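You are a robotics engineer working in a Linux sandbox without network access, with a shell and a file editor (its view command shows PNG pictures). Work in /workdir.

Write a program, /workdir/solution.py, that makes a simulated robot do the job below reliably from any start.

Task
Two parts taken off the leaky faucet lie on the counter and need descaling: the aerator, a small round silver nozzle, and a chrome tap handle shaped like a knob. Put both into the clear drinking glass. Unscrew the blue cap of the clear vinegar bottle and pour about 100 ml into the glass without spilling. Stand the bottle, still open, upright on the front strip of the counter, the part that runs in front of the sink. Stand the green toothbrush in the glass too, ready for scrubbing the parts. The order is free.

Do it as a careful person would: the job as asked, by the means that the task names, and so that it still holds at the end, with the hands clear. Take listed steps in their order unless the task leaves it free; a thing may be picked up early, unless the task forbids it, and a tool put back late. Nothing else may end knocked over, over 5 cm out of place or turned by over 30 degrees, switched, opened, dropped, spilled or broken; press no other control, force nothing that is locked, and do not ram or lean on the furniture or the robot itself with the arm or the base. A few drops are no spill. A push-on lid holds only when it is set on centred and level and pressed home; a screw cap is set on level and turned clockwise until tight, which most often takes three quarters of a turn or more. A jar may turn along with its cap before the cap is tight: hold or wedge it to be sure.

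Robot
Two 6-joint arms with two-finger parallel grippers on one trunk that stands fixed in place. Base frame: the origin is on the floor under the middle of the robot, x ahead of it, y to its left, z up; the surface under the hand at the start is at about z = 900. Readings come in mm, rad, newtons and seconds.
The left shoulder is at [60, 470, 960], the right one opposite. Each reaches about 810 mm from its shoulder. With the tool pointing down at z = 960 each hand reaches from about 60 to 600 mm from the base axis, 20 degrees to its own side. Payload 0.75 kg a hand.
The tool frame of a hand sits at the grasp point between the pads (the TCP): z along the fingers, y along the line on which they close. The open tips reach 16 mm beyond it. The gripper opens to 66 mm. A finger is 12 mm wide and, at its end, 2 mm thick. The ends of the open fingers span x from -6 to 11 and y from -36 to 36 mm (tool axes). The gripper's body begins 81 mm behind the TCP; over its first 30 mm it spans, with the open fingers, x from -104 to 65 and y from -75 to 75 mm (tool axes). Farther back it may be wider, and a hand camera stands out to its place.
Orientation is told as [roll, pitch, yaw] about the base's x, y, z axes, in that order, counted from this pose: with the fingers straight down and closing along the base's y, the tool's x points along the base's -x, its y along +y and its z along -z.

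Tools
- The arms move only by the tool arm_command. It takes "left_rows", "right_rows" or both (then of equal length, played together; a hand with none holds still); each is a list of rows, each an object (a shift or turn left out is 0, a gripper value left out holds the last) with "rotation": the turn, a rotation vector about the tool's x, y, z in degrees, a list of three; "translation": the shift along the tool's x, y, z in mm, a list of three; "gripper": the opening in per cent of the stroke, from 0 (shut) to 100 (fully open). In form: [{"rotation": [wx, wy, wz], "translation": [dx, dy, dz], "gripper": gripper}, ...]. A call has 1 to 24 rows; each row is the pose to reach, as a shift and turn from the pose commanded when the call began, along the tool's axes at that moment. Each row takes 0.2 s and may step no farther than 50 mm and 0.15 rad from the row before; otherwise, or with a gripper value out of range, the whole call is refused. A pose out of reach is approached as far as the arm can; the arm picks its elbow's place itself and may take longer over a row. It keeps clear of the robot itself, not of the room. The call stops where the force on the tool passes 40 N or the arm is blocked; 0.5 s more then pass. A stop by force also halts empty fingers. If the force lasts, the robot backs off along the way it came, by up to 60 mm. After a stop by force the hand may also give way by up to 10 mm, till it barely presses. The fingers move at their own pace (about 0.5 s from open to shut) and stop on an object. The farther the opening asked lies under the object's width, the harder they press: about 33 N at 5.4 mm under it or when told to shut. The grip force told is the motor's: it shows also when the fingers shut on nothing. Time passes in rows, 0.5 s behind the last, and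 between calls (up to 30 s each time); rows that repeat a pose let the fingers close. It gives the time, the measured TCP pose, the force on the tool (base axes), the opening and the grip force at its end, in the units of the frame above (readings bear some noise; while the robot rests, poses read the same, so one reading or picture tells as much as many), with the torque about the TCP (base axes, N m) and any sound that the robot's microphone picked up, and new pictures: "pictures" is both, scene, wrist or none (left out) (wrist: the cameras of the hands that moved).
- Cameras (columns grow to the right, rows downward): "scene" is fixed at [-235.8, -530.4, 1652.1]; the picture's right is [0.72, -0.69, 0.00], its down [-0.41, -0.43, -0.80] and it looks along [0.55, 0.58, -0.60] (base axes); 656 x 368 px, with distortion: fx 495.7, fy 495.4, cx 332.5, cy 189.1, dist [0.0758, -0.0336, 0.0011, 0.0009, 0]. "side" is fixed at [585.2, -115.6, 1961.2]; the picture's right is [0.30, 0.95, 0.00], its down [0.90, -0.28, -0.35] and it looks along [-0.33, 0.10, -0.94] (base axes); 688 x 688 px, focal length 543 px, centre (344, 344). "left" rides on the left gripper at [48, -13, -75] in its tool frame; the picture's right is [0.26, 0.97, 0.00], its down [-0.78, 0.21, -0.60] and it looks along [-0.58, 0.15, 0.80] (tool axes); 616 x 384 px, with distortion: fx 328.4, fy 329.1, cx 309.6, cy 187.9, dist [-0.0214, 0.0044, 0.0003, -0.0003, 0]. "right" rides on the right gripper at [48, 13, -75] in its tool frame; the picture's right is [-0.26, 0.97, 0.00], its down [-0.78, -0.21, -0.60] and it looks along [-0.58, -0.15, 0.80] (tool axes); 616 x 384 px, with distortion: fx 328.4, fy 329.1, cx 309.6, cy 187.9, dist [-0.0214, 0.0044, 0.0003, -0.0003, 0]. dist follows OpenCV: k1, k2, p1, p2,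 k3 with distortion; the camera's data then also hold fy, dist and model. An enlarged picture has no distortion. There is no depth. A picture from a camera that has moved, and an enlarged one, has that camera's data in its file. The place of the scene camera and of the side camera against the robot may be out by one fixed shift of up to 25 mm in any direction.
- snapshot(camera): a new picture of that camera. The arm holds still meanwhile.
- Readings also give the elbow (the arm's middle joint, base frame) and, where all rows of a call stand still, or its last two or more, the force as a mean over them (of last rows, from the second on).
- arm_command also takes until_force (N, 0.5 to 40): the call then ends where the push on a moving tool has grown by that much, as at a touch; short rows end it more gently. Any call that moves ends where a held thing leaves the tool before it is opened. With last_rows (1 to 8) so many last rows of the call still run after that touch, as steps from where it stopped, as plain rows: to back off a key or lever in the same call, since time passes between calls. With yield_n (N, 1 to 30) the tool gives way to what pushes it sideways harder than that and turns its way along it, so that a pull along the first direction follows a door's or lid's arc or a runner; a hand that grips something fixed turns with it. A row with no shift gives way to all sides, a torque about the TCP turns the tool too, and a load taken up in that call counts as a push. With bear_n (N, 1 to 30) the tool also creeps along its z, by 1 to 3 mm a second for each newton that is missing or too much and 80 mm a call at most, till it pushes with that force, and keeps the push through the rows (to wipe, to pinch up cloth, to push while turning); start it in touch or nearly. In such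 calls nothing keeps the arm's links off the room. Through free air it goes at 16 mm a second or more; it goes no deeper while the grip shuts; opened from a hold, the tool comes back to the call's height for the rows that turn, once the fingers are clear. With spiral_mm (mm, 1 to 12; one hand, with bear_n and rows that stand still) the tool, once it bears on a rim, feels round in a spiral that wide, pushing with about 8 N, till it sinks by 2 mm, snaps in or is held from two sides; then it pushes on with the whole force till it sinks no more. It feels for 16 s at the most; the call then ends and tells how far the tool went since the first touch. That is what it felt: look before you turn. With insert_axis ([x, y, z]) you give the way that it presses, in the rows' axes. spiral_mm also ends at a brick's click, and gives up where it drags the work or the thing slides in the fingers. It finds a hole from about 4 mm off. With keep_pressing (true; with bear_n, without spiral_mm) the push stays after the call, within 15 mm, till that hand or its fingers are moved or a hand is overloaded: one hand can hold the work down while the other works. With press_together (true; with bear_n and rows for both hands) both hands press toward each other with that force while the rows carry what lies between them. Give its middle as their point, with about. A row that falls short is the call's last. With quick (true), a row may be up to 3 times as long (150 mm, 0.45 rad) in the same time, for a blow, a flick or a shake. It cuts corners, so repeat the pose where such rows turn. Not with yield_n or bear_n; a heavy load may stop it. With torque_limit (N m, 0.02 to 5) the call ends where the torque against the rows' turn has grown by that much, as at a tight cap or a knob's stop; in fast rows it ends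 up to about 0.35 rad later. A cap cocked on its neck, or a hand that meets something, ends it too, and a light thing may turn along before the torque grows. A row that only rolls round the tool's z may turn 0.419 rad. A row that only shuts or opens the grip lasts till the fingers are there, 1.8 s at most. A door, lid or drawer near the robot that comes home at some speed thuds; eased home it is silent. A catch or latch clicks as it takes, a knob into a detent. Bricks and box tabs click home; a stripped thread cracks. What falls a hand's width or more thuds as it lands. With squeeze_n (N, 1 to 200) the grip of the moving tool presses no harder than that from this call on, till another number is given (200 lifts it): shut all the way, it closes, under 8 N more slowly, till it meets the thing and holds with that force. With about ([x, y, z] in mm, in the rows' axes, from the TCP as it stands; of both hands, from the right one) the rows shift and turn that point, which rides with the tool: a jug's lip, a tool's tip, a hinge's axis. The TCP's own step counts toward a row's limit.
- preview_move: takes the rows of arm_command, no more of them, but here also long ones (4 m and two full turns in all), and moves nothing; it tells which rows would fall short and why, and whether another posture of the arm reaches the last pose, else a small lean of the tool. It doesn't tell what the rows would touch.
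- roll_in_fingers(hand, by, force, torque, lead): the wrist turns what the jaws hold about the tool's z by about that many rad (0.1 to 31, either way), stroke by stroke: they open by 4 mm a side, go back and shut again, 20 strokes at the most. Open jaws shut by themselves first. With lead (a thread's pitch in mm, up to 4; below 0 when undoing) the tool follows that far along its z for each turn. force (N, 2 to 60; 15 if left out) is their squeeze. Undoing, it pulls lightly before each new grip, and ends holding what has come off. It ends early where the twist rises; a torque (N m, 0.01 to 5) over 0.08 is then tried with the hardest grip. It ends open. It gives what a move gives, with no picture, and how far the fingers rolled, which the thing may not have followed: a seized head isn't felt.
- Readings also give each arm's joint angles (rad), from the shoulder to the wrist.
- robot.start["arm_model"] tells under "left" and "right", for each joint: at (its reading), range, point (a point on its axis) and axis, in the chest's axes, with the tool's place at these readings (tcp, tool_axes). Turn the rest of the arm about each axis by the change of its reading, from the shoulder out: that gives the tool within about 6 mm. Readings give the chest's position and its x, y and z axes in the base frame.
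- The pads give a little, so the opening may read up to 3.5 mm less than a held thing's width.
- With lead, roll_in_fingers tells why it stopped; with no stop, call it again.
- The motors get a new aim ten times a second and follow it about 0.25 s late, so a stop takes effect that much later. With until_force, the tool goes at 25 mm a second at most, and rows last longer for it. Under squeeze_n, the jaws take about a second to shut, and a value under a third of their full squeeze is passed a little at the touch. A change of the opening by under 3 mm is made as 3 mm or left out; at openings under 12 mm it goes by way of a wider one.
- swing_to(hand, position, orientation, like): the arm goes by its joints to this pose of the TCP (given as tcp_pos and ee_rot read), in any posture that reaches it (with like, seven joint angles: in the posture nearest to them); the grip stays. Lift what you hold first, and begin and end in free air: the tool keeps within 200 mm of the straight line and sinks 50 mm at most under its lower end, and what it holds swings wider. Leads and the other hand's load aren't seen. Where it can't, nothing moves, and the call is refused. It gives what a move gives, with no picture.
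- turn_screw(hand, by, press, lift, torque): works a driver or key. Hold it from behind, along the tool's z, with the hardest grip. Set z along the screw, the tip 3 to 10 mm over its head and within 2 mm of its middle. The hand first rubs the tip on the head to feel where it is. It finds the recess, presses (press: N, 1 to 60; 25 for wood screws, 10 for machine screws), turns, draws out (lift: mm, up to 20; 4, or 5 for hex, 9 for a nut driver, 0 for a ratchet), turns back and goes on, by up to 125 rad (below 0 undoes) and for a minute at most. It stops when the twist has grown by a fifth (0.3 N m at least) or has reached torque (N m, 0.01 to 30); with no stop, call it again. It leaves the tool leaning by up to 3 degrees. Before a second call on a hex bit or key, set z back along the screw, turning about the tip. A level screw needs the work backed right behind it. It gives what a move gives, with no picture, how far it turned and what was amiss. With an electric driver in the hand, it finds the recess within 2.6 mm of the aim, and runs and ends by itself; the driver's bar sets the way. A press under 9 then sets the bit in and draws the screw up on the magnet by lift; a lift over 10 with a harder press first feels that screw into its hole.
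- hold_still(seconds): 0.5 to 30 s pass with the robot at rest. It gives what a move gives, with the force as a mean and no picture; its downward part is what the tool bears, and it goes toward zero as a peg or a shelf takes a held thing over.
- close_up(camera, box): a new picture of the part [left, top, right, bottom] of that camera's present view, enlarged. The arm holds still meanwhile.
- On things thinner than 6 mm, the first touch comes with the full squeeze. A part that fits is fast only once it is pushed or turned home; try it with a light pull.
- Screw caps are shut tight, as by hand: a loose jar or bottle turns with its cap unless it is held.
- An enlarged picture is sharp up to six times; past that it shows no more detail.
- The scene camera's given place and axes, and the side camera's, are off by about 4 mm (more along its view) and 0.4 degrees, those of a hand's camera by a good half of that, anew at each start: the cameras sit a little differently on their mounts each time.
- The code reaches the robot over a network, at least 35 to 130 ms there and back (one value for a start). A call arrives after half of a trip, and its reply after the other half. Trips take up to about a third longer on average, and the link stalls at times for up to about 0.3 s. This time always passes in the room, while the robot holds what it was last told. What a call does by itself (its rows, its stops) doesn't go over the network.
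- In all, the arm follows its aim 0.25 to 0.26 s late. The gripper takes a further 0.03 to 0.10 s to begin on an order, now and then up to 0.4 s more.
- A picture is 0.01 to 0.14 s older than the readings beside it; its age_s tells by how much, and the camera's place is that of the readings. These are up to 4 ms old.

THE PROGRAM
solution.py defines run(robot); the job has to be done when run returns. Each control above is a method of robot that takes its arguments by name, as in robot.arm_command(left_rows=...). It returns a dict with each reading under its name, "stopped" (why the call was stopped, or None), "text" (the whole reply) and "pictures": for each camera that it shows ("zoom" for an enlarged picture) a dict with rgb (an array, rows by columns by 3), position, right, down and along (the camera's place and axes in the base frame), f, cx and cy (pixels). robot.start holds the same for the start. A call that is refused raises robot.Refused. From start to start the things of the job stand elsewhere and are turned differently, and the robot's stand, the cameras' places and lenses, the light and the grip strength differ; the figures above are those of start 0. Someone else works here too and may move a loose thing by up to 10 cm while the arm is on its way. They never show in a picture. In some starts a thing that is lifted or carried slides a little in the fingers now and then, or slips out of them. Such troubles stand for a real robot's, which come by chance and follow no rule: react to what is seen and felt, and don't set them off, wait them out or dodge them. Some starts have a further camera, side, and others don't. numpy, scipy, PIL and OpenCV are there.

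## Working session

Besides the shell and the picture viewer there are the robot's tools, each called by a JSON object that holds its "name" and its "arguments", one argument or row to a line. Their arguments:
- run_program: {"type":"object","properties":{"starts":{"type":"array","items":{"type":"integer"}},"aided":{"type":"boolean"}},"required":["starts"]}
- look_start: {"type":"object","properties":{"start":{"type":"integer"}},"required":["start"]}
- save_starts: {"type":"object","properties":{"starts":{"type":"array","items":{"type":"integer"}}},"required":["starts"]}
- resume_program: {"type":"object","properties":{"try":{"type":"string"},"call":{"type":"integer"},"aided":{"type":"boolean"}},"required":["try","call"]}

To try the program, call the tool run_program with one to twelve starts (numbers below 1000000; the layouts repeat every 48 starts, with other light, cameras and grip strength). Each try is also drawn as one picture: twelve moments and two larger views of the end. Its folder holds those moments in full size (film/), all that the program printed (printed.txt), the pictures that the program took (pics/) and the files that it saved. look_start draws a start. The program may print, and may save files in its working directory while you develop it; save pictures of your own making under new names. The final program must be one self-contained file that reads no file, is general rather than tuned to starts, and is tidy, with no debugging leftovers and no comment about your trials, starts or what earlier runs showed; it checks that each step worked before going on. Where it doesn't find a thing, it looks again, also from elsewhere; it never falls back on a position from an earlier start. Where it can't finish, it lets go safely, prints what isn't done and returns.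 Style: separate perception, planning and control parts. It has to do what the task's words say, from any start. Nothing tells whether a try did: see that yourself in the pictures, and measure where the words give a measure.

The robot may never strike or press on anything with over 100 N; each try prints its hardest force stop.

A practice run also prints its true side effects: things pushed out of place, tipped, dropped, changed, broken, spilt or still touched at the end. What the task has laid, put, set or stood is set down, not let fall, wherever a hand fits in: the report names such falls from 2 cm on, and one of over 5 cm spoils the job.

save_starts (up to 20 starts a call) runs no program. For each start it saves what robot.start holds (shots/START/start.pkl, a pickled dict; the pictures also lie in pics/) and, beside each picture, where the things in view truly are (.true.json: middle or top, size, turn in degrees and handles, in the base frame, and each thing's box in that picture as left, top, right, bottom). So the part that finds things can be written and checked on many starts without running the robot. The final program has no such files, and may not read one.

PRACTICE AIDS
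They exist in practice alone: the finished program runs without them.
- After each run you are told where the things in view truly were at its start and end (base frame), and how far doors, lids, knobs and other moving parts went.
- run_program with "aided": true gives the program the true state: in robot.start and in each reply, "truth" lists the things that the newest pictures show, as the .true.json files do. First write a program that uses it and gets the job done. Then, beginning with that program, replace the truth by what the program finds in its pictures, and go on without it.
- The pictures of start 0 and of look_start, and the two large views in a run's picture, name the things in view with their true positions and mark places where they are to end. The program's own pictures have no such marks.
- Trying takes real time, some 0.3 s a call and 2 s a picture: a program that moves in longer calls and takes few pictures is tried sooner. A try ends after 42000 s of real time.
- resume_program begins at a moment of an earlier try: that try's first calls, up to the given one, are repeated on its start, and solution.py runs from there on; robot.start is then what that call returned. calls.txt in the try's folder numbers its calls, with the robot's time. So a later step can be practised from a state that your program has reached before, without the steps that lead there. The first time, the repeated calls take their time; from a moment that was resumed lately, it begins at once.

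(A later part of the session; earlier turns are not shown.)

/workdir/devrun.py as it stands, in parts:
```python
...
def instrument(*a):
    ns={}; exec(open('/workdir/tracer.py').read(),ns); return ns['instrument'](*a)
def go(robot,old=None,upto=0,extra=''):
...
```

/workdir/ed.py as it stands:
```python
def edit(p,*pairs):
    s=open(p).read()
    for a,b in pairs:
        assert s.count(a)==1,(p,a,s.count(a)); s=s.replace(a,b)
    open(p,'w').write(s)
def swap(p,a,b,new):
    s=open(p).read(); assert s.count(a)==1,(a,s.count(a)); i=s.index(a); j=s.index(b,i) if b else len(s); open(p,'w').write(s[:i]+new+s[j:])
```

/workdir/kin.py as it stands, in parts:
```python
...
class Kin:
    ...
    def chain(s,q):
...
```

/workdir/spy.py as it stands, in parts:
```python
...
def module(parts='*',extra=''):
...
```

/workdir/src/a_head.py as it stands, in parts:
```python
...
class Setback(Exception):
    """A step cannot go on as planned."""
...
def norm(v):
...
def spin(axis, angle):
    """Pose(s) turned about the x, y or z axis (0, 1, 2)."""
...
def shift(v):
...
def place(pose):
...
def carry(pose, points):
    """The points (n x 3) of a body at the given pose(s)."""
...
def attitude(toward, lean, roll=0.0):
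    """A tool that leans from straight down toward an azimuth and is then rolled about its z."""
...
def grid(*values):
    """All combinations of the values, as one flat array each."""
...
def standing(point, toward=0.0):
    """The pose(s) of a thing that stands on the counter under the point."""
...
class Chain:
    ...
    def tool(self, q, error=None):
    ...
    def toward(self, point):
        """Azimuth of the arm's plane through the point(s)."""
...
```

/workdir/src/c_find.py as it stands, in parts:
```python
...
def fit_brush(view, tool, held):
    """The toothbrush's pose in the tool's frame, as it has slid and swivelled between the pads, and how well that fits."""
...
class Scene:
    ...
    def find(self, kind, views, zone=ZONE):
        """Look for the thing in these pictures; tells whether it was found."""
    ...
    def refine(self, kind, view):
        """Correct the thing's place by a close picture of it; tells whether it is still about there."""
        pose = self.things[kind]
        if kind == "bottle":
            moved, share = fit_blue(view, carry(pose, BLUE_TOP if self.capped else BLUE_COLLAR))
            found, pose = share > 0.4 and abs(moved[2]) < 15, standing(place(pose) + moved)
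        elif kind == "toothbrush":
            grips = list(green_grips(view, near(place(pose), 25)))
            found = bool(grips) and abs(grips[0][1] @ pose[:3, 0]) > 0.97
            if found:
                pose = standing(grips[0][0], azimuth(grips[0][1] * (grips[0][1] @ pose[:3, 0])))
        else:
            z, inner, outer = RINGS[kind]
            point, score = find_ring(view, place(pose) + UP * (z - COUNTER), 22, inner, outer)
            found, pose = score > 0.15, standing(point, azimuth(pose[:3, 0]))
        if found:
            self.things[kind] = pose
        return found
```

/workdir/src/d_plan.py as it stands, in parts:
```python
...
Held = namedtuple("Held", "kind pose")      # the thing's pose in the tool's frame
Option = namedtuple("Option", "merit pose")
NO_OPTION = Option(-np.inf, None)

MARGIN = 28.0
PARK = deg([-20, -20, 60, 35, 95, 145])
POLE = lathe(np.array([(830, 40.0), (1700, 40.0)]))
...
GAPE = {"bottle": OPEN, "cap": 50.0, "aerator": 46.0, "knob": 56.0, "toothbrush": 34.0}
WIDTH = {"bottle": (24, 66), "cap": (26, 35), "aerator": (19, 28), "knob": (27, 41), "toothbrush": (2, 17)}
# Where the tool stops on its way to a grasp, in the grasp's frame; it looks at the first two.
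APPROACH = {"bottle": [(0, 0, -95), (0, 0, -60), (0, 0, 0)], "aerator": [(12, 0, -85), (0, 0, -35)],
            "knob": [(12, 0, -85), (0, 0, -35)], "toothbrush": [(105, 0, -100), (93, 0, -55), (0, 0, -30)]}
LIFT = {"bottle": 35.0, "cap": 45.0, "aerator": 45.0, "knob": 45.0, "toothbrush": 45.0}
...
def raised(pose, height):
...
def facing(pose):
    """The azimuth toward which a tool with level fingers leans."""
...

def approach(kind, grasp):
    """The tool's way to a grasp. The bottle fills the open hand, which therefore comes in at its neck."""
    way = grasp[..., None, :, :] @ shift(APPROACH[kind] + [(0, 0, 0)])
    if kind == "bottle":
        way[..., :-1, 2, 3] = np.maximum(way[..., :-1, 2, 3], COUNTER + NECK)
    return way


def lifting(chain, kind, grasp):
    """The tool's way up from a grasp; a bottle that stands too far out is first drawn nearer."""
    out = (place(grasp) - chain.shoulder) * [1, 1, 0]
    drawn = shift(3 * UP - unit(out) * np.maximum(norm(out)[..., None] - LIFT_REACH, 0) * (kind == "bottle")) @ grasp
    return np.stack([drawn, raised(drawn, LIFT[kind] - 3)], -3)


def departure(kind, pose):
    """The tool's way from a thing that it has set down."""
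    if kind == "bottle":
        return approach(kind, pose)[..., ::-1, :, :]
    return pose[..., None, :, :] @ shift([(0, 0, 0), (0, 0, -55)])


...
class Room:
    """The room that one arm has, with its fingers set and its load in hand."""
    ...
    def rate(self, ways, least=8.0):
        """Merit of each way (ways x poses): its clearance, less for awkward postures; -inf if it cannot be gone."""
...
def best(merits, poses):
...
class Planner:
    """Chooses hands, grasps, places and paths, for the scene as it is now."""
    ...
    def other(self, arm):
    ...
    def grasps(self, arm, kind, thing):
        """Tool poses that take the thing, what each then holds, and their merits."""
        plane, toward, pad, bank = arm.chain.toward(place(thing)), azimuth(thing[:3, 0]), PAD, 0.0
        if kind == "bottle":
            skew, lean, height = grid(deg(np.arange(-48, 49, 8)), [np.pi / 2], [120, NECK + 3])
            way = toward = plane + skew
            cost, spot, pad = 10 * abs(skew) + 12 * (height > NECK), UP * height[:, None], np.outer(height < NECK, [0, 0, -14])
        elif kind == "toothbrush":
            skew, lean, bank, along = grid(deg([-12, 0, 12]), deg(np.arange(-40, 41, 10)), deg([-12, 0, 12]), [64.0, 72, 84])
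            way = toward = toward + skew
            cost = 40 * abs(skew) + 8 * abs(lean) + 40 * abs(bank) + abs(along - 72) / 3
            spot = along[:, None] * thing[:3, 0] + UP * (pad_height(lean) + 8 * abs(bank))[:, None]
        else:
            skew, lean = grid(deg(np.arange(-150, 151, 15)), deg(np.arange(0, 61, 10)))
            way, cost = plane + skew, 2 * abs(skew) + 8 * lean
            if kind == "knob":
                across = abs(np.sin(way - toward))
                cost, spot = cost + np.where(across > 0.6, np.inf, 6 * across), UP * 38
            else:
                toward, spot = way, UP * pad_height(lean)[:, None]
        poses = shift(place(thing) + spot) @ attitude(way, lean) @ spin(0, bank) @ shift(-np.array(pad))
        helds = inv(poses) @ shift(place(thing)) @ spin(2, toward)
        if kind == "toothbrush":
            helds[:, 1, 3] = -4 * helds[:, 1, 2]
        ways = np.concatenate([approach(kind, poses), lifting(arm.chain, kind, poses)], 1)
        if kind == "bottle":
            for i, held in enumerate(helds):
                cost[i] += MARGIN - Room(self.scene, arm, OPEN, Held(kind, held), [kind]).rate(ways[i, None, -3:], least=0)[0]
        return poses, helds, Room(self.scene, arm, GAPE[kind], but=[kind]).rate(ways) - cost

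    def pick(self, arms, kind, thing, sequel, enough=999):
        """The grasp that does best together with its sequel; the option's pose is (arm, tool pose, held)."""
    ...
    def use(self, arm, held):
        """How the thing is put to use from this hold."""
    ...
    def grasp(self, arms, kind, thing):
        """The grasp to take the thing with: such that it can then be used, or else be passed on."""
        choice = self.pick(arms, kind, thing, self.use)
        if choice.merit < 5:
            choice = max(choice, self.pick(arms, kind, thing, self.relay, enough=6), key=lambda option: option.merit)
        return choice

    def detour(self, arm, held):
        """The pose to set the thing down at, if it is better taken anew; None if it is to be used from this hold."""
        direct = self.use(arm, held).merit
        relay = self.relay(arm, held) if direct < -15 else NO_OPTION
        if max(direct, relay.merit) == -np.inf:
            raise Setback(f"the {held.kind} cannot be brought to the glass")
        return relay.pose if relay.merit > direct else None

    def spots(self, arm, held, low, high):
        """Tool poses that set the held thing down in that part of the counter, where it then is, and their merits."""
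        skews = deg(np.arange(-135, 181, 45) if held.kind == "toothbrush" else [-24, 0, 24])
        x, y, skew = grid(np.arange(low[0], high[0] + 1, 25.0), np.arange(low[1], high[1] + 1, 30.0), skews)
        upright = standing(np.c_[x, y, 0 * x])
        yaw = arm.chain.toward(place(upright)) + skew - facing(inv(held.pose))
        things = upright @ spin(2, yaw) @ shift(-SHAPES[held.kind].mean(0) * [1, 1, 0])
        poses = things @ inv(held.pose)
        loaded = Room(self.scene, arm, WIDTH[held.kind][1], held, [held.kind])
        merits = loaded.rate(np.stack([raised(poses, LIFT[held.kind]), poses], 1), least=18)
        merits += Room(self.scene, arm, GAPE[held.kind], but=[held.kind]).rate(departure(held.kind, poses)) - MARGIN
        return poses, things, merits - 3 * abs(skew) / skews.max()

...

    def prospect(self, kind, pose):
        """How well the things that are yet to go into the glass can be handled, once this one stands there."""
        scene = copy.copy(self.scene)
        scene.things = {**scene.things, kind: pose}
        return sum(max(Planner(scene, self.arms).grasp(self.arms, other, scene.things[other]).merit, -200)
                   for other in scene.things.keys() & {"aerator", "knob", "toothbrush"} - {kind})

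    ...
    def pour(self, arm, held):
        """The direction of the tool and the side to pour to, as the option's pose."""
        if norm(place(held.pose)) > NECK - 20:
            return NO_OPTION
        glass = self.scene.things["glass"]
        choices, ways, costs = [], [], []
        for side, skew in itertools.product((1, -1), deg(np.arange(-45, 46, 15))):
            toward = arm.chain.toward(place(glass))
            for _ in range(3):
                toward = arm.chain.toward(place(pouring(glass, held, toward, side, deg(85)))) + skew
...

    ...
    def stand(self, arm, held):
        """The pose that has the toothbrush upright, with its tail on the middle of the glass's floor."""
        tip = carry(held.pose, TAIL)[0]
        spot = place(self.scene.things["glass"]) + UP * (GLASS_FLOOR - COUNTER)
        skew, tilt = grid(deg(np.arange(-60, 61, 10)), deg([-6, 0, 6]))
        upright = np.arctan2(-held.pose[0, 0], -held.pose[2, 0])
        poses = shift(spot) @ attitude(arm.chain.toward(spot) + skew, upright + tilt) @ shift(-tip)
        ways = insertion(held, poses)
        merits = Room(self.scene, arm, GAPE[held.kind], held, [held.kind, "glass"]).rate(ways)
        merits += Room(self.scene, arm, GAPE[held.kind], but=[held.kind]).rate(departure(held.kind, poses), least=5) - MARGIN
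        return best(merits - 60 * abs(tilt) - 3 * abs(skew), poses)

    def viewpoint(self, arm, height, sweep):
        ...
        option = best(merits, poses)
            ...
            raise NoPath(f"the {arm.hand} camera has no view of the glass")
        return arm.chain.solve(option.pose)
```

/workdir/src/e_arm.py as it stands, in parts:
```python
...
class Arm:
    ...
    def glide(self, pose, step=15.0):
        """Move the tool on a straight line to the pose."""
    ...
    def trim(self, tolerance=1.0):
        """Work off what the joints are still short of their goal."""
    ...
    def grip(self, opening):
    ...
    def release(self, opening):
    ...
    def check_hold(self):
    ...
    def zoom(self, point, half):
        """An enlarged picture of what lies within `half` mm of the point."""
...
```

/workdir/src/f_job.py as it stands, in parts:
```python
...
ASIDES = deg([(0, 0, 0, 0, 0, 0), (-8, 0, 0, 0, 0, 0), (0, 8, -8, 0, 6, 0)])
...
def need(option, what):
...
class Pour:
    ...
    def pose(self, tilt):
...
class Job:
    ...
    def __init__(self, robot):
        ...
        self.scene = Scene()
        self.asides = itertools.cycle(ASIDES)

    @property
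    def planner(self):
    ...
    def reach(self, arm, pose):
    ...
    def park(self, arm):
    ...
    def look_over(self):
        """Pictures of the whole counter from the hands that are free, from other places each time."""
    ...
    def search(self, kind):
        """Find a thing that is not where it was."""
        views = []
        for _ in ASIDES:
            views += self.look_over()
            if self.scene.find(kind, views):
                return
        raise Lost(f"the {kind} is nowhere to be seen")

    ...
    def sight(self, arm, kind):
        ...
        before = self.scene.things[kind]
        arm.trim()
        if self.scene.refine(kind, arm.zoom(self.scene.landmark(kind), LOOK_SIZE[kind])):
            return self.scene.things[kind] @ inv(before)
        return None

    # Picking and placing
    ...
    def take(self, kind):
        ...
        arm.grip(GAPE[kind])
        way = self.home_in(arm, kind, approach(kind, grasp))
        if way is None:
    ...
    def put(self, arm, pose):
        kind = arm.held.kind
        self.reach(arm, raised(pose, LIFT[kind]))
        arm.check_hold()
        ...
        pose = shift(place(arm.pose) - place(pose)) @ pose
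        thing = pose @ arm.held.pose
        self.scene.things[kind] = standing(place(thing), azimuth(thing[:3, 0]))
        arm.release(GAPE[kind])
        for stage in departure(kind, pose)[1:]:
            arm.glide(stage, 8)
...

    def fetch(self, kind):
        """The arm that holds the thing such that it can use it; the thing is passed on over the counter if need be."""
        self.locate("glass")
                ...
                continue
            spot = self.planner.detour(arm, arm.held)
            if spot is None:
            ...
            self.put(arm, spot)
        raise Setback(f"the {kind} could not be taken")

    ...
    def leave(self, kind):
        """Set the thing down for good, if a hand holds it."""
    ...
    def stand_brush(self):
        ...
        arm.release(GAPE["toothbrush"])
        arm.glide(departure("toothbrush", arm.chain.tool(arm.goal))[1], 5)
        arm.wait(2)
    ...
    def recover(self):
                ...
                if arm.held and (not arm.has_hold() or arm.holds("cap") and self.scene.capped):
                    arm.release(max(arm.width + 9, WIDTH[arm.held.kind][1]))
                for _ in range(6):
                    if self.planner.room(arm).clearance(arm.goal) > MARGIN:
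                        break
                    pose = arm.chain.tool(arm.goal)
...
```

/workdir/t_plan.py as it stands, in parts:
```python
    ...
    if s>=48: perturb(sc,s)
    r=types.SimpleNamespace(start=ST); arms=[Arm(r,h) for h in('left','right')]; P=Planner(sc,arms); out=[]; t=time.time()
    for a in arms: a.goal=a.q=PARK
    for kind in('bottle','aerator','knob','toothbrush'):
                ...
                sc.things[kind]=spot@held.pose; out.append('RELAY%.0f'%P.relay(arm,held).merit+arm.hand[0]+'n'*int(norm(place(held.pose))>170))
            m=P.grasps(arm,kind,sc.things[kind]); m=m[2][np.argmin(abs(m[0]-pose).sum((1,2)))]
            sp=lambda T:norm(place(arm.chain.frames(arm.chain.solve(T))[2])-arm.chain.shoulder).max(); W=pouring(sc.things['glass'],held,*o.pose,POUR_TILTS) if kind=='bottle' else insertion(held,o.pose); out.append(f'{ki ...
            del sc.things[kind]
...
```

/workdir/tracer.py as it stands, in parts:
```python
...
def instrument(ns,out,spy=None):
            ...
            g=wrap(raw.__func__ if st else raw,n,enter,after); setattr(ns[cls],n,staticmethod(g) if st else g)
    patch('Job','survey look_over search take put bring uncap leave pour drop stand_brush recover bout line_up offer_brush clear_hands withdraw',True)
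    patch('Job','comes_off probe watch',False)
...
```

```bash
cd /workdir; python - <<'E'
from ed import *
swap('src/d_plan.py','def approach(kind, grasp):','def lifting(','''def approach(held, grasp):
    """The tool's way to a grasp. The bottle fills the open hand, which therefore comes in at its neck;
    the looks at the toothbrush are at its green grip."""
    way = grasp[..., None, :, :] @ shift(APPROACH[held.kind] + [(0, 0, 0)])
    if held.kind == "bottle":
        way[..., :-1, 2, 3] = np.maximum(way[..., :-1, 2, 3], COUNTER + NECK)
    if held.kind == "toothbrush":
        way[..., :2, :3, 3] += place(grasp @ (held.pose - shift(PAD)))[..., None, :]
    return way


''')
edit('src/d_plan.py',
('"toothbrush": [(105, 0, -100), (93, 0, -55), (0, 0, -30)]}','"toothbrush": [(33, 0, -105), (21, 0, -60), (0, 0, -30)]}'),
('"toothbrush": (2, 17)}','"toothbrush": (2, 19)}'),
('''def departure(kind, pose):
    """The tool's way from a thing that it has set down."""
    if kind == "bottle":
        return approach(kind, pose)[..., ::-1, :, :]
    return pose[..., None, :, :] @ shift([(0, 0, 0), (0, 0, -55)])
''','''def departure(held, pose):
    """The tool's way from a thing that it has let go of."""
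    if held.kind == "bottle":
        return approach(held, pose)[..., ::-1, :, :]
    return pose[..., None, :, :] @ shift([(0, 0, 0), (0, 0, -55)])


def by_neck(held):
    """Whether the bottle or the toothbrush is held by its neck."""
    return norm(place(held.pose) - PAD) > (NECK - 30 if held.kind == "bottle" else 40)


def upright(held):
    """The lean of the tool that has the toothbrush pointing up."""
    return np.arctan2(-held.pose[0, 0], -held.pose[2, 0])


def receiving(arm, brush):
    """The tool pose(s) that take the upright toothbrush from the other hand."""
    return shift(place(brush @ shift((72, 0, TAIL[0, 2])))) @ attitude(-arm.side * deg(60), np.pi / 2) @ shift((-PAD[0], 0, 0))
'''),
('''MARGIN = 28.0
''','''RECEIVED = Held("toothbrush", shift((PAD[0], 0, 0)) @ attitude(0.0, 0.0) @ shift((-72, 0, -TAIL[0, 2])))

MARGIN = 28.0
'''),
('NO_OPTION = Option(-np.inf, None)\n\n','NO_OPTION = Option(-np.inf, None)\n'),
('''deg([-12, 0, 12]), [64.0, 72, 84])''','''deg([-12, 0, 12]), [0.0, 64, 72, 84])'''),
('''40 * abs(bank) + abs(along - 72) / 3''','''40 * abs(bank) + abs(along - 72) / 3 * (along > 0)'''),
('approach(kind, poses), lifting','approach(Held(kind, helds), poses), lifting'),
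('''self.pick(arms, kind, thing, self.relay, enough=6)''','''self.pick(arms, kind, thing, self.pass_on, enough=6)'''),
('''.rate(departure(held.kind, poses)) - MARGIN''','''.rate(departure(held, poses)) - MARGIN'''),
('''.rate(departure(held.kind, poses), least=5)''','''.rate(departure(held, poses), least=5)'''),
('''        if norm(place(held.pose)) > NECK - 20:
''','''        if by_neck(held):
'''),
('''        tip = carry(held.pose, TAIL)[0]
''','''        if not by_neck(held):
            return NO_OPTION
        tip = carry(held.pose, TAIL)[0]
'''),
('''        upright = np.arctan2(-held.pose[0, 0], -held.pose[2, 0])
        poses = shift(spot) @ attitude(arm.chain.toward(spot) + skew, upright + tilt)''','''        poses = shift(spot) @ attitude(arm.chain.toward(spot) + skew, upright(held) + tilt)'''),
('''        upright = standing(np.c_[x, y, 0 * x])
        yaw = arm.chain.toward(place(upright)) + skew - facing(inv(held.pose))
        things = upright @ spin(2, yaw) @ shift''','''        points = np.c_[x, y, 0 * x + COUNTER]
        things = standing(points, arm.chain.toward(points) + skew - facing(inv(held.pose))) @ shift'''),
('''    def prospect(self''','''    def handover(self, arm, held):
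        """Where to hold out the toothbrush, upright and over the counter, for the other hand to take its neck."""
        if by_neck(held):
            return NO_OPTION
        taker = self.other(arm)
        x, y, z = grid(self.scene.edge + np.arange(-50, 140, 30), np.arange(-160, 161, 40), [1040, 1100, 1160, 1220])
        poses = shift(np.c_[x, y, z]) @ attitude(-arm.side * deg(60), upright(held)) @ shift(-place(held.pose))
        merits = Room(self.scene, arm, GAPE[held.kind], held, [held.kind]).rate(departure(held, poses), least=15)
        merits += Room(self.scene, taker, OPEN, but=[held.kind]).rate(approach(RECEIVED, receiving(taker, poses @ held.pose)), least=15)
        merits += self.stand(taker, RECEIVED).merit - 3 * MARGIN - np.maximum(self.scene.edge + 70 - x, 0) / 8 - (z - 1040) / 30
        return best(merits, poses)

    def prospect(self'''))
swap('src/d_plan.py','    def detour(self','    def spots(','''    def pass_on(self, arm, held):
        return (self.handover if held.kind == "toothbrush" else self.relay)(arm, held)

''')
swap('src/f_job.py','            spot = self.planner.detour','        raise Setback(f"the {kind} could not be taken")','''            direct = self.planner.use(arm, arm.held)
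            passed = self.planner.pass_on(arm, arm.held) if direct.merit < -15 else NO_OPTION
            if passed.merit > direct.merit:
                self.park(self.planner.other(arm))
                (self.hand_over if kind == "toothbrush" else self.put)(arm, passed.pose)
            elif direct.pose is None:
                self.leave(kind)
            else:
                return arm
''')
edit('src/f_job.py',
('approach(kind, grasp))','approach(held, grasp))'),
('''        kind = arm.held.kind
        self.reach(arm, raised(pose, LIFT[kind]))''','''        kind, held = arm.held.kind, arm.held
        self.reach(arm, raised(pose, LIFT[kind]))'''),
('thing = pose @ arm.held.pose\n','thing = pose @ held.pose\n'),
('departure(kind, pose)[1:]','departure(held, pose)[1:]'),
('''departure("toothbrush", arm.chain.tool(arm.goal))[1]''','''arm.chain.tool(arm.goal) @ shift(-UP * 55)'''),
('''    def fetch(self, kind):
        """The arm that holds the thing such that it can use it; the thing is passed on over the counter if need be."""''',
'''    def hand_over(self, giver, pose):
        """Pass the toothbrush from hand to hand."""
        taker = self.planner.other(giver)
        self.reach(giver, pose)
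        taker.grip(50)
        self.reach(taker, approach(RECEIVED, receiving(taker, giver.pose @ giver.held.pose))[0])
        self.sight_brush(giver, taker)
        for stage in approach(RECEIVED, receiving(taker, giver.pose @ giver.held.pose))[2:]:
            taker.glide(stage, 8)
        taker.trim()
        taker.grip(0)
        taker.held = RECEIVED
        taker.check_hold()
        giver.release(GAPE["toothbrush"])
        giver.glide(departure(RECEIVED, pose)[1], 8)
        taker.check_hold()

    @staticmethod
    def sight_brush(holder, watcher):
        """Correct how the toothbrush sits in the holder's hand, by the other hand's camera; gives how far its tail was off."""
        holder.trim()
        before = holder.held.pose
        held, fit = fit_brush(watcher.zoom(place(holder.pose @ before), 85), holder.pose, before)
        if fit < 0.4:
            raise Setback("the toothbrush is not to be seen in the hand")
        holder.held = Held("toothbrush", held)
        return norm(carry(held, TAIL) - carry(before, TAIL))

    def fetch(self, kind):
        """The arm that holds the thing such that it can use it; the thing is passed on if need be."""'''))
swap('src/f_job.py','''            arm.trim()
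            before = carry(arm.held.pose, TAIL)''','''                return arm
        raise Setback("the toothbrush cannot''','''            if self.sight_brush(arm, self.planner.other(arm)) < 15:
''')
edit('src/f_job.py',('''                    arm.release(max(arm.width + 9, WIDTH[arm.held.kind][1]))
''','''                    arm.release(max(arm.width + 9, WIDTH[arm.held.kind][1]))
                elif not arm.held and arm.width < 20:
                    arm.release(GAPE["toothbrush"])
'''))
swap('t_plan.py',"                P=Planner(sc,arms)\n","            m=P.grasps",'''                P=Planner(sc,arms); arm,pose,held=need(P.grasp(arms,kind,sc.things[kind]),'take '+kind); o=P.use(arm,held); p=P.pass_on(arm,held) if o.merit<-15 else NO_OPTION
                if p.merit<=o.merit: break
                out.append('PASS%.0f'%p.merit+arm.hand[0]+'n'*int(by_neck(held)))
                if kind=='toothbrush': out.append('%s g%.0f'%(place(p.pose).round(),P.grasps(arm,kind,sc.things[kind])[2].max())); arm=P.other(arm); pose=receiving(arm,p.pose@held.pose); held=RECEIVED; o=P.use(arm,held); break
                sc.things[kind]=p.pose@held.pose
''')
edit('t_plan.py',('approach(kind,pose)','approach(held,pose)'))
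edit('tracer.py',("take put bring","take put hand_over bring"))
E
export OMP_NUM_THREADS=1 OPENBLAS_NUM_THREADS=1; (timeout 570 python t_plan.py $(seq 0 23) > o0.txt 2>&1 &  timeout 570 python t_plan.py $(seq 24 47) > o1.txt 2>&1; wait); cat o0.txt o1.txt | cut -c1-200 | awk '/PASS|FAIL|NO|Error| -|\/-/'; cat o0.txt o1.txt | wc -l
```

```text
9  7s bo:l 28/26 s366/485 r542/647 rest80@150 ae:r -48/21 s586/511 kn:r 20/23 s461/523 to:l 22/28 s437/474
13  7s bo:l 28/9 s415/527 r593/653 rest49@210 ae:r 18/-9 s418/558 kn:r 11/14 s337/542 to:l 4/18 s529/531
14  9s bo:r 16/27 s457/430 r614/587 rest59@-60 ae:r 28/18 s473/527 kn:r 17/19 s374/520 PASS-25l [ 327.  174. 1049.] g23 to:r -inf/15 s516/447
15  8s PASS-1l bo:r 28/27 s373/450 r549/609 rest35@30 ae:r 27/16 s482/533 kn:r 16/21 s385/524 to:l 22/-4 s500/558
18  15s PASS-19l bo:r 28/9 s454/519 r634/672 rest50@-150 ae:r 19/-29 s478/576 kn:r 10/4 s415/549 PASS-25l [ 456.  -25. 1043.] g27 to:r -inf/8 s429/523
19  9s PASS-5l bo:r 28/23 s454/390 r634/542 rest36@0 ae:r -25/21 s553/528 kn:r 19/20 s509/523 PASS-17l [ 425. -144. 1043.] g18 to:r -inf/19 s343/407
20  5s bo:r -14/27 s517/430 r678/587 rest38@0 ae:r 27/18 s517/528 kn:r 15/19 s500/520 PASS-13l [ 406.   15. 1043.] g28 to:r -inf/18 s422/444
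21  4s bo:l 28/22 s348/488 r522/639 rest76@240 ae:r 24/20 s453/518 kn:r 10/21 s397/500 to:l -2/20 s528/516
27  6s bo:r 28/28 s452/407 r633/561 rest57@30 ae:r 27/20 s488/518 kn:r 19/21 s300/517 PASS-14l [ 407.  -66. 1049.] g22 to:r -inf/19 s370/422
32  15s bo:l 28/5 s371/526 r547/651 rest38@240 ae:r 24/20 s487/517 PASS-16l kn:r 19/21 s461/528 to:l 22/27 s433/519
35  49s bo:l 13/28 s372/420 r504/575 rest35@240 PASS-15r ae:l 25/17 s477/526 kn:l 13/17 s490/516 to:l 21/19 s324/520
39  9s PASS-1l bo:r 28/27 s401/437 r579/595 rest53@-30 ae:r 25/18 s478/518 kn:r 20/19 s347/527 PASS-22l [ 376.  135. 1043.] g28 to:r -inf/14 s501/454
40  16s PASS-1ln bo:l 28/27 s309/321 r480/461 rest76@240 PASS-8r ae:l 26/24 s520/527 kn:l 18/20 s495/406 to:l 20/21 s481/333
41  7s PASS-13ln bo:r 28/21 s449/496 r629/659 rest78@-240 ae:r 18/3 s359/543 kn:r 11/18 s389/529 PASS-18l [ 507.   14. 1049.] g24 to:r -inf/16 s489/507
48
```

```bash
cd /workdir; cat > solution.py <<'E'
import sys; sys.path.insert(0,'/workdir')
import devrun
def run(robot): devrun.go(robot)
E
cp solution.py stub.py; python -m pyflakes --version 2>/dev/null; python -c "
from spy import *; module(); print('ok')"
```

```text
ok
```

{"name": "run_program", "arguments": {
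  "starts": [41,40,18,9]
}}

```text
start 41: the program ran to its end; ended at 694 s after 526 calls; force stops 0; side effects: none; picture: runs/031_start41/film.png
truly, at the start (base frame, mm): aerator middle [492.0, -342.0, 905.0], turned 53.0 degrees; glass middle [644.0, -176.0, 955.0], turned -90.0 degrees; cold tap handle middle [513.0, -285.0, 924.0], turned -12.0 degrees; vinegar bottle middle [612.0, 23.0, 1009.0], turned -33.0 degrees; counter front strip top [585.0, -100.0, 900.0], turned -90.0 degrees; toothbrush middle [521.0, 306.0, 908.0], turned -167.0 degrees
truly, at the end (base frame, mm): aerator middle [658.0, -169.0, 921.0], turned 37.0 degrees; glass middle [644.0, -176.0, 955.0], turned -90.0 degrees; cold tap handle middle [638.0, -169.0, 947.0], turned 51.0 degrees; vinegar bottle middle [667.0, -337.0, 1009.0], turned -69.0 degrees; counter front strip top [585.0, -100.0, 900.0], turned -90.0 degrees; toothbrush middle [662.0, -163.0, 1021.0], turned 118.0 degrees
truly, parts that move: top left unit drawer slides from 0 (shut) to 495 (open) mm: 0 at the start, 0 to 0 on the way, 0 at the end; second left unit drawer slides from 0 (shut) to 495 (open) mm: 0 at the start, 0 to 0 on the way, 0 at the end; right sink cupboard door turns from 0 (shut) to 100 (open) degrees: 0 at the start, 0 to 0 on the way, 0 at the end
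The glass holds about 99 ml. | 2 | The job is done.

start 40: the program ran to its end; ended at 541 s after 448 calls; force stops 0; side effects: none; picture: runs/031_start40/film.png
truly, at the start (base frame, mm): aerator middle [410.0, -111.0, 905.0], turned 25.0 degrees; glass middle [363.0, 126.0, 955.0], turned -78.0 degrees; cold tap handle middle [353.0, -96.0, 924.0], turned 101.0 degrees; vinegar bottle middle [456.0, 104.0, 1009.0], turned 175.0 degrees; counter front strip top [385.0, 0.0, 900.0], turned -90.0 degrees; toothbrush middle [399.0, 507.0, 908.0], turned -163.0 degrees; vinegar bottle cap middle [456.0, 104.0, 1113.0], turned 175.0 degrees
truly, at the end (base frame, mm): aerator middle [354.0, 114.0, 921.0], turned 135.0 degrees; glass middle [363.0, 126.0, 955.0], turned -78.0 degrees; cold tap handle middle [360.0, 130.0, 946.0], turned 147.0 degrees; vinegar bottle middle [457.0, 239.0, 1009.0], turned -137.0 degrees; counter front strip top [385.0, 0.0, 900.0], turned -90.0 degrees; toothbrush middle [375.0, 105.0, 1011.0], turned -106.0 degrees
truly, parts that move: spout outlet turns from 0 (shut) to 0 (open) degrees: 0 at the start, 0 to 0 on the way, 0 at the end; right sink cupboard door turns from 0 (shut) to 100 (open) degrees: 0 at the start, 0 to 0 on the way, 0 at the end; top left unit drawer slides from 0 (shut) to 495 (open) mm: 0 at the start, 0 to 0 on the way, 0 at the end; second left unit drawer slides from 0 (shut) to 495 (open) mm: 0 at the start, 0 to 0 on the way, 0 at the end
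The glass holds about 99 ml. | 2 | The job is done.

start 18: the program ran to its end; ended at 2072 s after 1678 calls; force stops 0; side effects: none; picture: runs/031_start18/film.png
truly, at the start (base frame, mm): aerator middle [628.0, -374.0, 905.0], turned -122.0 degrees; glass middle [644.0, -103.0, 955.0], turned -109.0 degrees; cold tap handle middle [501.0, -132.0, 924.0], turned -15.0 degrees; vinegar bottle middle [540.0, 54.0, 1009.0], turned -141.0 degrees; counter front strip top [535.0, -150.0, 900.0], turned -90.0 degrees; toothbrush middle [490.0, 301.0, 908.0], turned 63.0 degrees
truly, at the end (base frame, mm): aerator middle [648.0, -101.0, 921.0], turned -101.0 degrees; glass middle [648.0, -103.0, 955.0], turned -109.0 degrees; cold tap handle middle [501.0, -132.0, 924.0], turned -15.0 degrees; vinegar bottle middle [604.0, -266.0, 1009.0], turned 179.0 degrees; counter front strip top [535.0, -150.0, 900.0], turned -90.0 degrees; toothbrush middle [631.0, -109.0, 1001.0], turned -160.0 degrees
truly, parts that move: top left unit drawer slides from 0 (shut) to 495 (open) mm: 0 at the start, 0 to 0 on the way, 0 at the end; second left unit drawer slides from 0 (shut) to 495 (open) mm: 0 at the start, 0 to 0 on the way, 0 at the end; spout outlet turns from 0 (shut) to 0 (open) degrees: 0 at the start, 0 to 0 on the way, 0 at the end; swing spout turns from -60 (shut) to 60 (open) degrees: 17 at the start, 17 to 17 on the way, 17 at the end; right sink cupboard door turns from 0 (shut) to 100 (open) degrees: 0 at the start, 0 to 0 on the way, 0 at the end
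The glass holds about 101 ml. | the knob could not be taken. | the knob could not be taken. | the knob could not be taken. | 6 | Not done: putting the tap handle into the glass.

start 9: the program ran to its end; ended at 514 s after 434 calls; force stops 0; side effects: none; picture: runs/031_start9/film.png
truly, at the start (base frame, mm): aerator middle [504.0, -83.0, 905.0], turned -99.0 degrees; glass middle [396.0, -76.0, 955.0], turned -45.0 degrees; cold tap handle middle [490.0, -187.0, 924.0], turned -109.0 degrees; vinegar bottle middle [407.0, 72.0, 1009.0], turned 14.0 degrees; counter front strip top [385.0, 0.0, 900.0], turned -90.0 degrees; toothbrush middle [326.0, 237.0, 908.0], turned -125.0 degrees; scrubbing brush middle [560.0, 493.0, 942.0], turned -87.0 degrees; vinegar bottle cap middle [407.0, 72.0, 1113.0], turned 14.0 degrees
truly, at the end (base frame, mm): aerator middle [404.0, -68.0, 921.0], turned -150.0 degrees; glass middle [395.0, -76.0, 955.0], turned -45.0 degrees; cold tap handle middle [402.0, -81.0, 944.0], turned -130.0 degrees; vinegar bottle middle [454.0, 150.0, 1009.0], turned 27.0 degrees; counter front strip top [385.0, 0.0, 900.0], turned -90.0 degrees; toothbrush middle [396.0, -69.0, 1009.0], turned -54.0 degrees
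The glass holds about 105 ml. | 2 | The job is done.
```

```bash
cd /workdir; ./lg 031_start18 "drop knob" | head -24; ./lg 031_start41 stand_brush; cat runs/031_start41/printed.txt; python pics.py 031_start18 3 300 $(grep "refine knob" runs/031_start18/log.txt | head -3 | grep -o "#[0-9]*" | tr -d '#')
```

```text
#325 drop knob
  #325 take knob
   #333 refine knob -> False P[498, -131, 900] yaw -20 ring 0.145
   #334 search knob
    #390 find knob -> True P[498, -131, 900] yaw -20
  #390 take knob
   #397 refine knob -> False P[498, -131, 900] yaw -20 ring 0.143
   #398 search knob
    #448 find knob -> True P[498, -132, 900] yaw -20
  #448 take knob
   #455 refine knob -> True P[511, -129, 900] yaw -20 ring 0.153
  #456 take knob
   #463 refine knob -> True P[509, -129, 900] yaw -20 ring 0.158
   #467 refine knob -> False P[509, -129, 900] yaw -20 ring 0.133
   #468 search knob
    #518 find knob -> True P[498, -132, 900] yaw -20
  #518 take knob
   #525 refine knob -> True P[510, -129, 900] yaw -20 ring 0.156
   #527 refine knob -> False P[510, -129, 900] yaw -20 ring 0.137
   #528 search knob
    #584 find knob -> True P[498, -131, 900] yaw -20
  #584 take knob
   #590 refine knob -> False P[498, -131, 900] yaw -20 ring 0.149
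   #591 search knob
#422 stand_brush
 #422 offer_brush
   #422 take toothbrush
    #430 refine toothbrush -> True P[558, 313, 900] yaw -167
    #435 refine toothbrush -> True P[558, 313, 900] yaw -167
   #448 hand_over L P[507, 14, 1049]
    #462 fit_brush P[508, 15, 1049] P[-1, 0, 18] -> (P[-6, 0, 15] 0.887)
    #482 refine glass -> True P[645, -179, 900] ring 0.598
   #482 watch R 135 -> True
  #486 fit_brush P[645, -179, 1186] P[75, 0, 4] -> (P[72, 0, 4] 0.972)
 #512 probe R P[666, -168, 1045] -> 13.3
 #520 area_in P[645, -179, 900] 110 -> 553
#520 withdraw
PRINT The job is done.
The glass holds about 99 ml. | 2 | The job is done.
```

View /workdir/v/a.png

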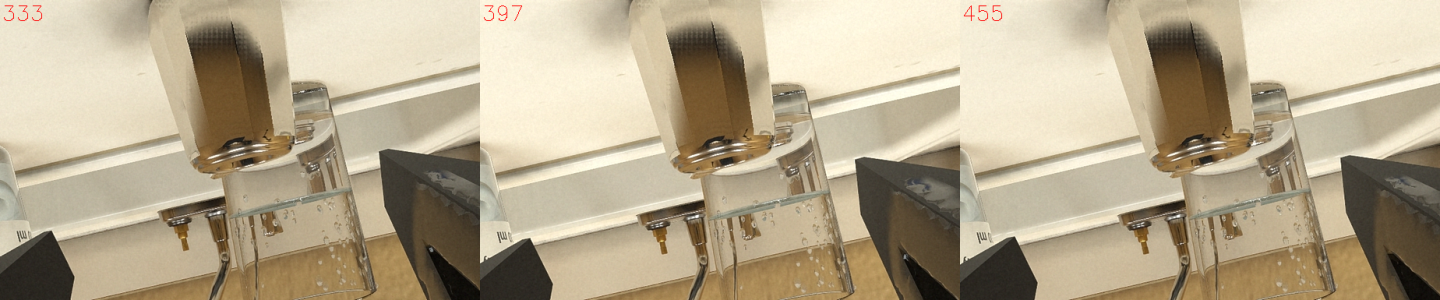

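```bash
cd /workdir; for k in knob aerator glass; do echo $k $(for r in runs/029_* runs/031_start{41,40,9}; do ./lg $(basename $r) ; done | grep "refine $k" | grep -o "ring .*" | cut -c6-9 | sort -n | tr '\n' ' '); done
python - <<'E'
from ed import *
edit('src/d_plan.py',
('''APPROACH = {"bottle": [(0, 0, -95), (0, 0, -60), (0, 0, 0)], "aerator": [(12, 0, -85), (0, 0, -35)],
            "knob": [(12, 0, -85), (0, 0, -35)], "toothbrush"''','''APPROACH = {"bottle": [(0, 0, -95), (0, 0, -60), (0, 0, 0)], "aerator": [(12, 0, -85), (0, 0, -40), (0, 0, -30)],
            "knob": [(12, 0, -85), (0, 0, -40), (0, 0, -30)], "toothbrush"'''))
swap('src/d_plan.py','def approach(held, grasp):','def lifting(','''def approach(held, grasp):
    """The tool's way to a grasp."""
    stages = shift(APPROACH[held.kind] + [(0, 0, 0)])
    way = grasp[..., None, :, :] @ stages
    if held.kind == "bottle":           # it fills the open hand, which therefore comes in at its neck
        way[..., :-1, 2, 3] = np.maximum(way[..., :-1, 2, 3], COUNTER + NECK)
    elif held.kind == "toothbrush":     # the looks are at its green grip
        way[..., :2, :3, 3] += place(grasp @ (held.pose - shift(PAD)))[..., None, :]
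    else:                               # the looks are from steeply above
        steep = grasp @ shift(PAD) @ spin(1, np.maximum(np.arccos(np.minimum(-grasp[..., 2, 2], 1)) - deg(35), 0)) @ shift(-PAD)
        way[..., :2, :, :] = steep[..., None, :, :] @ stages[:2]
    return way


''')
edit('src/c_find.py',('found, pose = score > 0.15,','found, pose = score > 0.2,'))
edit('src/f_job.py',
('''        self.asides = itertools.cycle(ASIDES)
''','''        self.asides = itertools.cycle(ASIDES)
        self.vouched = {}   # till when a search vouches for a thing's place, although close looks make nothing of it
'''),
('''        views = []
        for _ in ASIDES:
            views += self.look_over()
            if self.scene.find(kind, views):
                return
''','''        views, before = [], self.scene.things.pop(kind, None)
        if before is not None:
            self.scene.things[kind] = before
        for _ in ASIDES:
            views += self.look_over()
            if self.scene.find(kind, views):
                if before is not None and norm(place(self.scene.things[kind] - before)) < 6:
                    self.vouched[kind] = max(arm.clock for arm in self.arms) + 75
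                return
'''),
('''        views, before = [], self.scene.things.pop(kind, None)
        if before is not None:
            self.scene.things[kind] = before
''','''        views, before = [], self.scene.things.get(kind)
'''),
('''            return self.scene.things[kind] @ inv(before)
        return None
''','''            return self.scene.things[kind] @ inv(before)
        return np.eye(4) if arm.clock < self.vouched.get(kind, 0) else None
'''))
E
export OMP_NUM_THREADS=1 OPENBLAS_NUM_THREADS=1; (timeout 570 python t_plan.py $(seq 0 23) > o0.txt 2>&1 &  timeout 570 python t_plan.py $(seq 24 47) > o1.txt 2>&1; wait); cat o0.txt o1.txt | cut -c1-200 | awk '/FAIL|NO|Error|:[lr] -[0-9]|\/-/'; cat o0.txt o1.txt | wc -l
```

```text
knob 0.13 0.16 0.25 0.27 0.33 0.34 0.36 0.36 0.37 0.38 0.38 0.39 0.4 0.40 0.40 0.43
aerator 0.3 0.37 0.40 0.40 0.42 0.42 0.42 0.43 0.44 0.48 0.48 0.52 0.55 0.55 0.56 0.57 0.57 0.58 0.59 0.60 0.61 0.62 0.64
glass 0.35 0.36 0.38 0.40 0.41 0.43 0.43 0.54 0.57 0.57 0.58 0.59 0.59 0.59 0.60 0.61 0.61 0.61 0.62 0.63 0.64 0.64 0.64 0.65 0.65 0.65 0.66 0.67 0.67 0.68 0.69 0.71 0.74 0.75
9  6s bo:l 28/26 s366/485 r542/647 rest80@150 ae:r -48/21 s586/511 kn:r 20/23 s461/523 to:l 22/28 s437/474
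13  7s bo:l 28/9 s415/527 r593/653 rest49@210 ae:r 18/-9 s426/558 kn:r 11/14 s410/542 to:l 4/18 s529/531
15  7s PASS-1l bo:r 28/27 s373/450 r549/609 rest35@30 ae:r 27/16 s482/533 kn:r 16/21 s428/524 to:l 22/-4 s500/558
18  14s PASS-19l bo:r 28/9 s454/519 r634/672 rest50@-150 ae:r 19/-29 s484/576 kn:r 12/1 s500/552 PASS-25l [ 456.  -25. 1043.] g27 to:r -inf/8 s429/523
19  8s PASS-5l bo:r 28/23 s454/390 r634/542 rest38@0 ae:r -34/21 s572/528 kn:r 19/20 s509/523 PASS-17l [ 425. -144. 1043.] g18 to:r -inf/19 s343/407
20  5s bo:r -14/27 s517/430 r678/587 rest38@0 ae:r 27/18 s517/528 kn:r 15/19 s509/520 PASS-13l [ 406.   15. 1043.] g28 to:r -inf/18 s422/444
21  3s bo:l 28/22 s348/488 r522/639 rest76@240 ae:r 24/20 s453/518 kn:r 10/21 s435/500 to:l -2/20 s528/516
29  5s bo:l 28/24 s422/489 r601/651 rest91@240 ae:r -4/22 s546/522 kn:r 19/21 s407/507 to:l 22/28 s515/478
48
```

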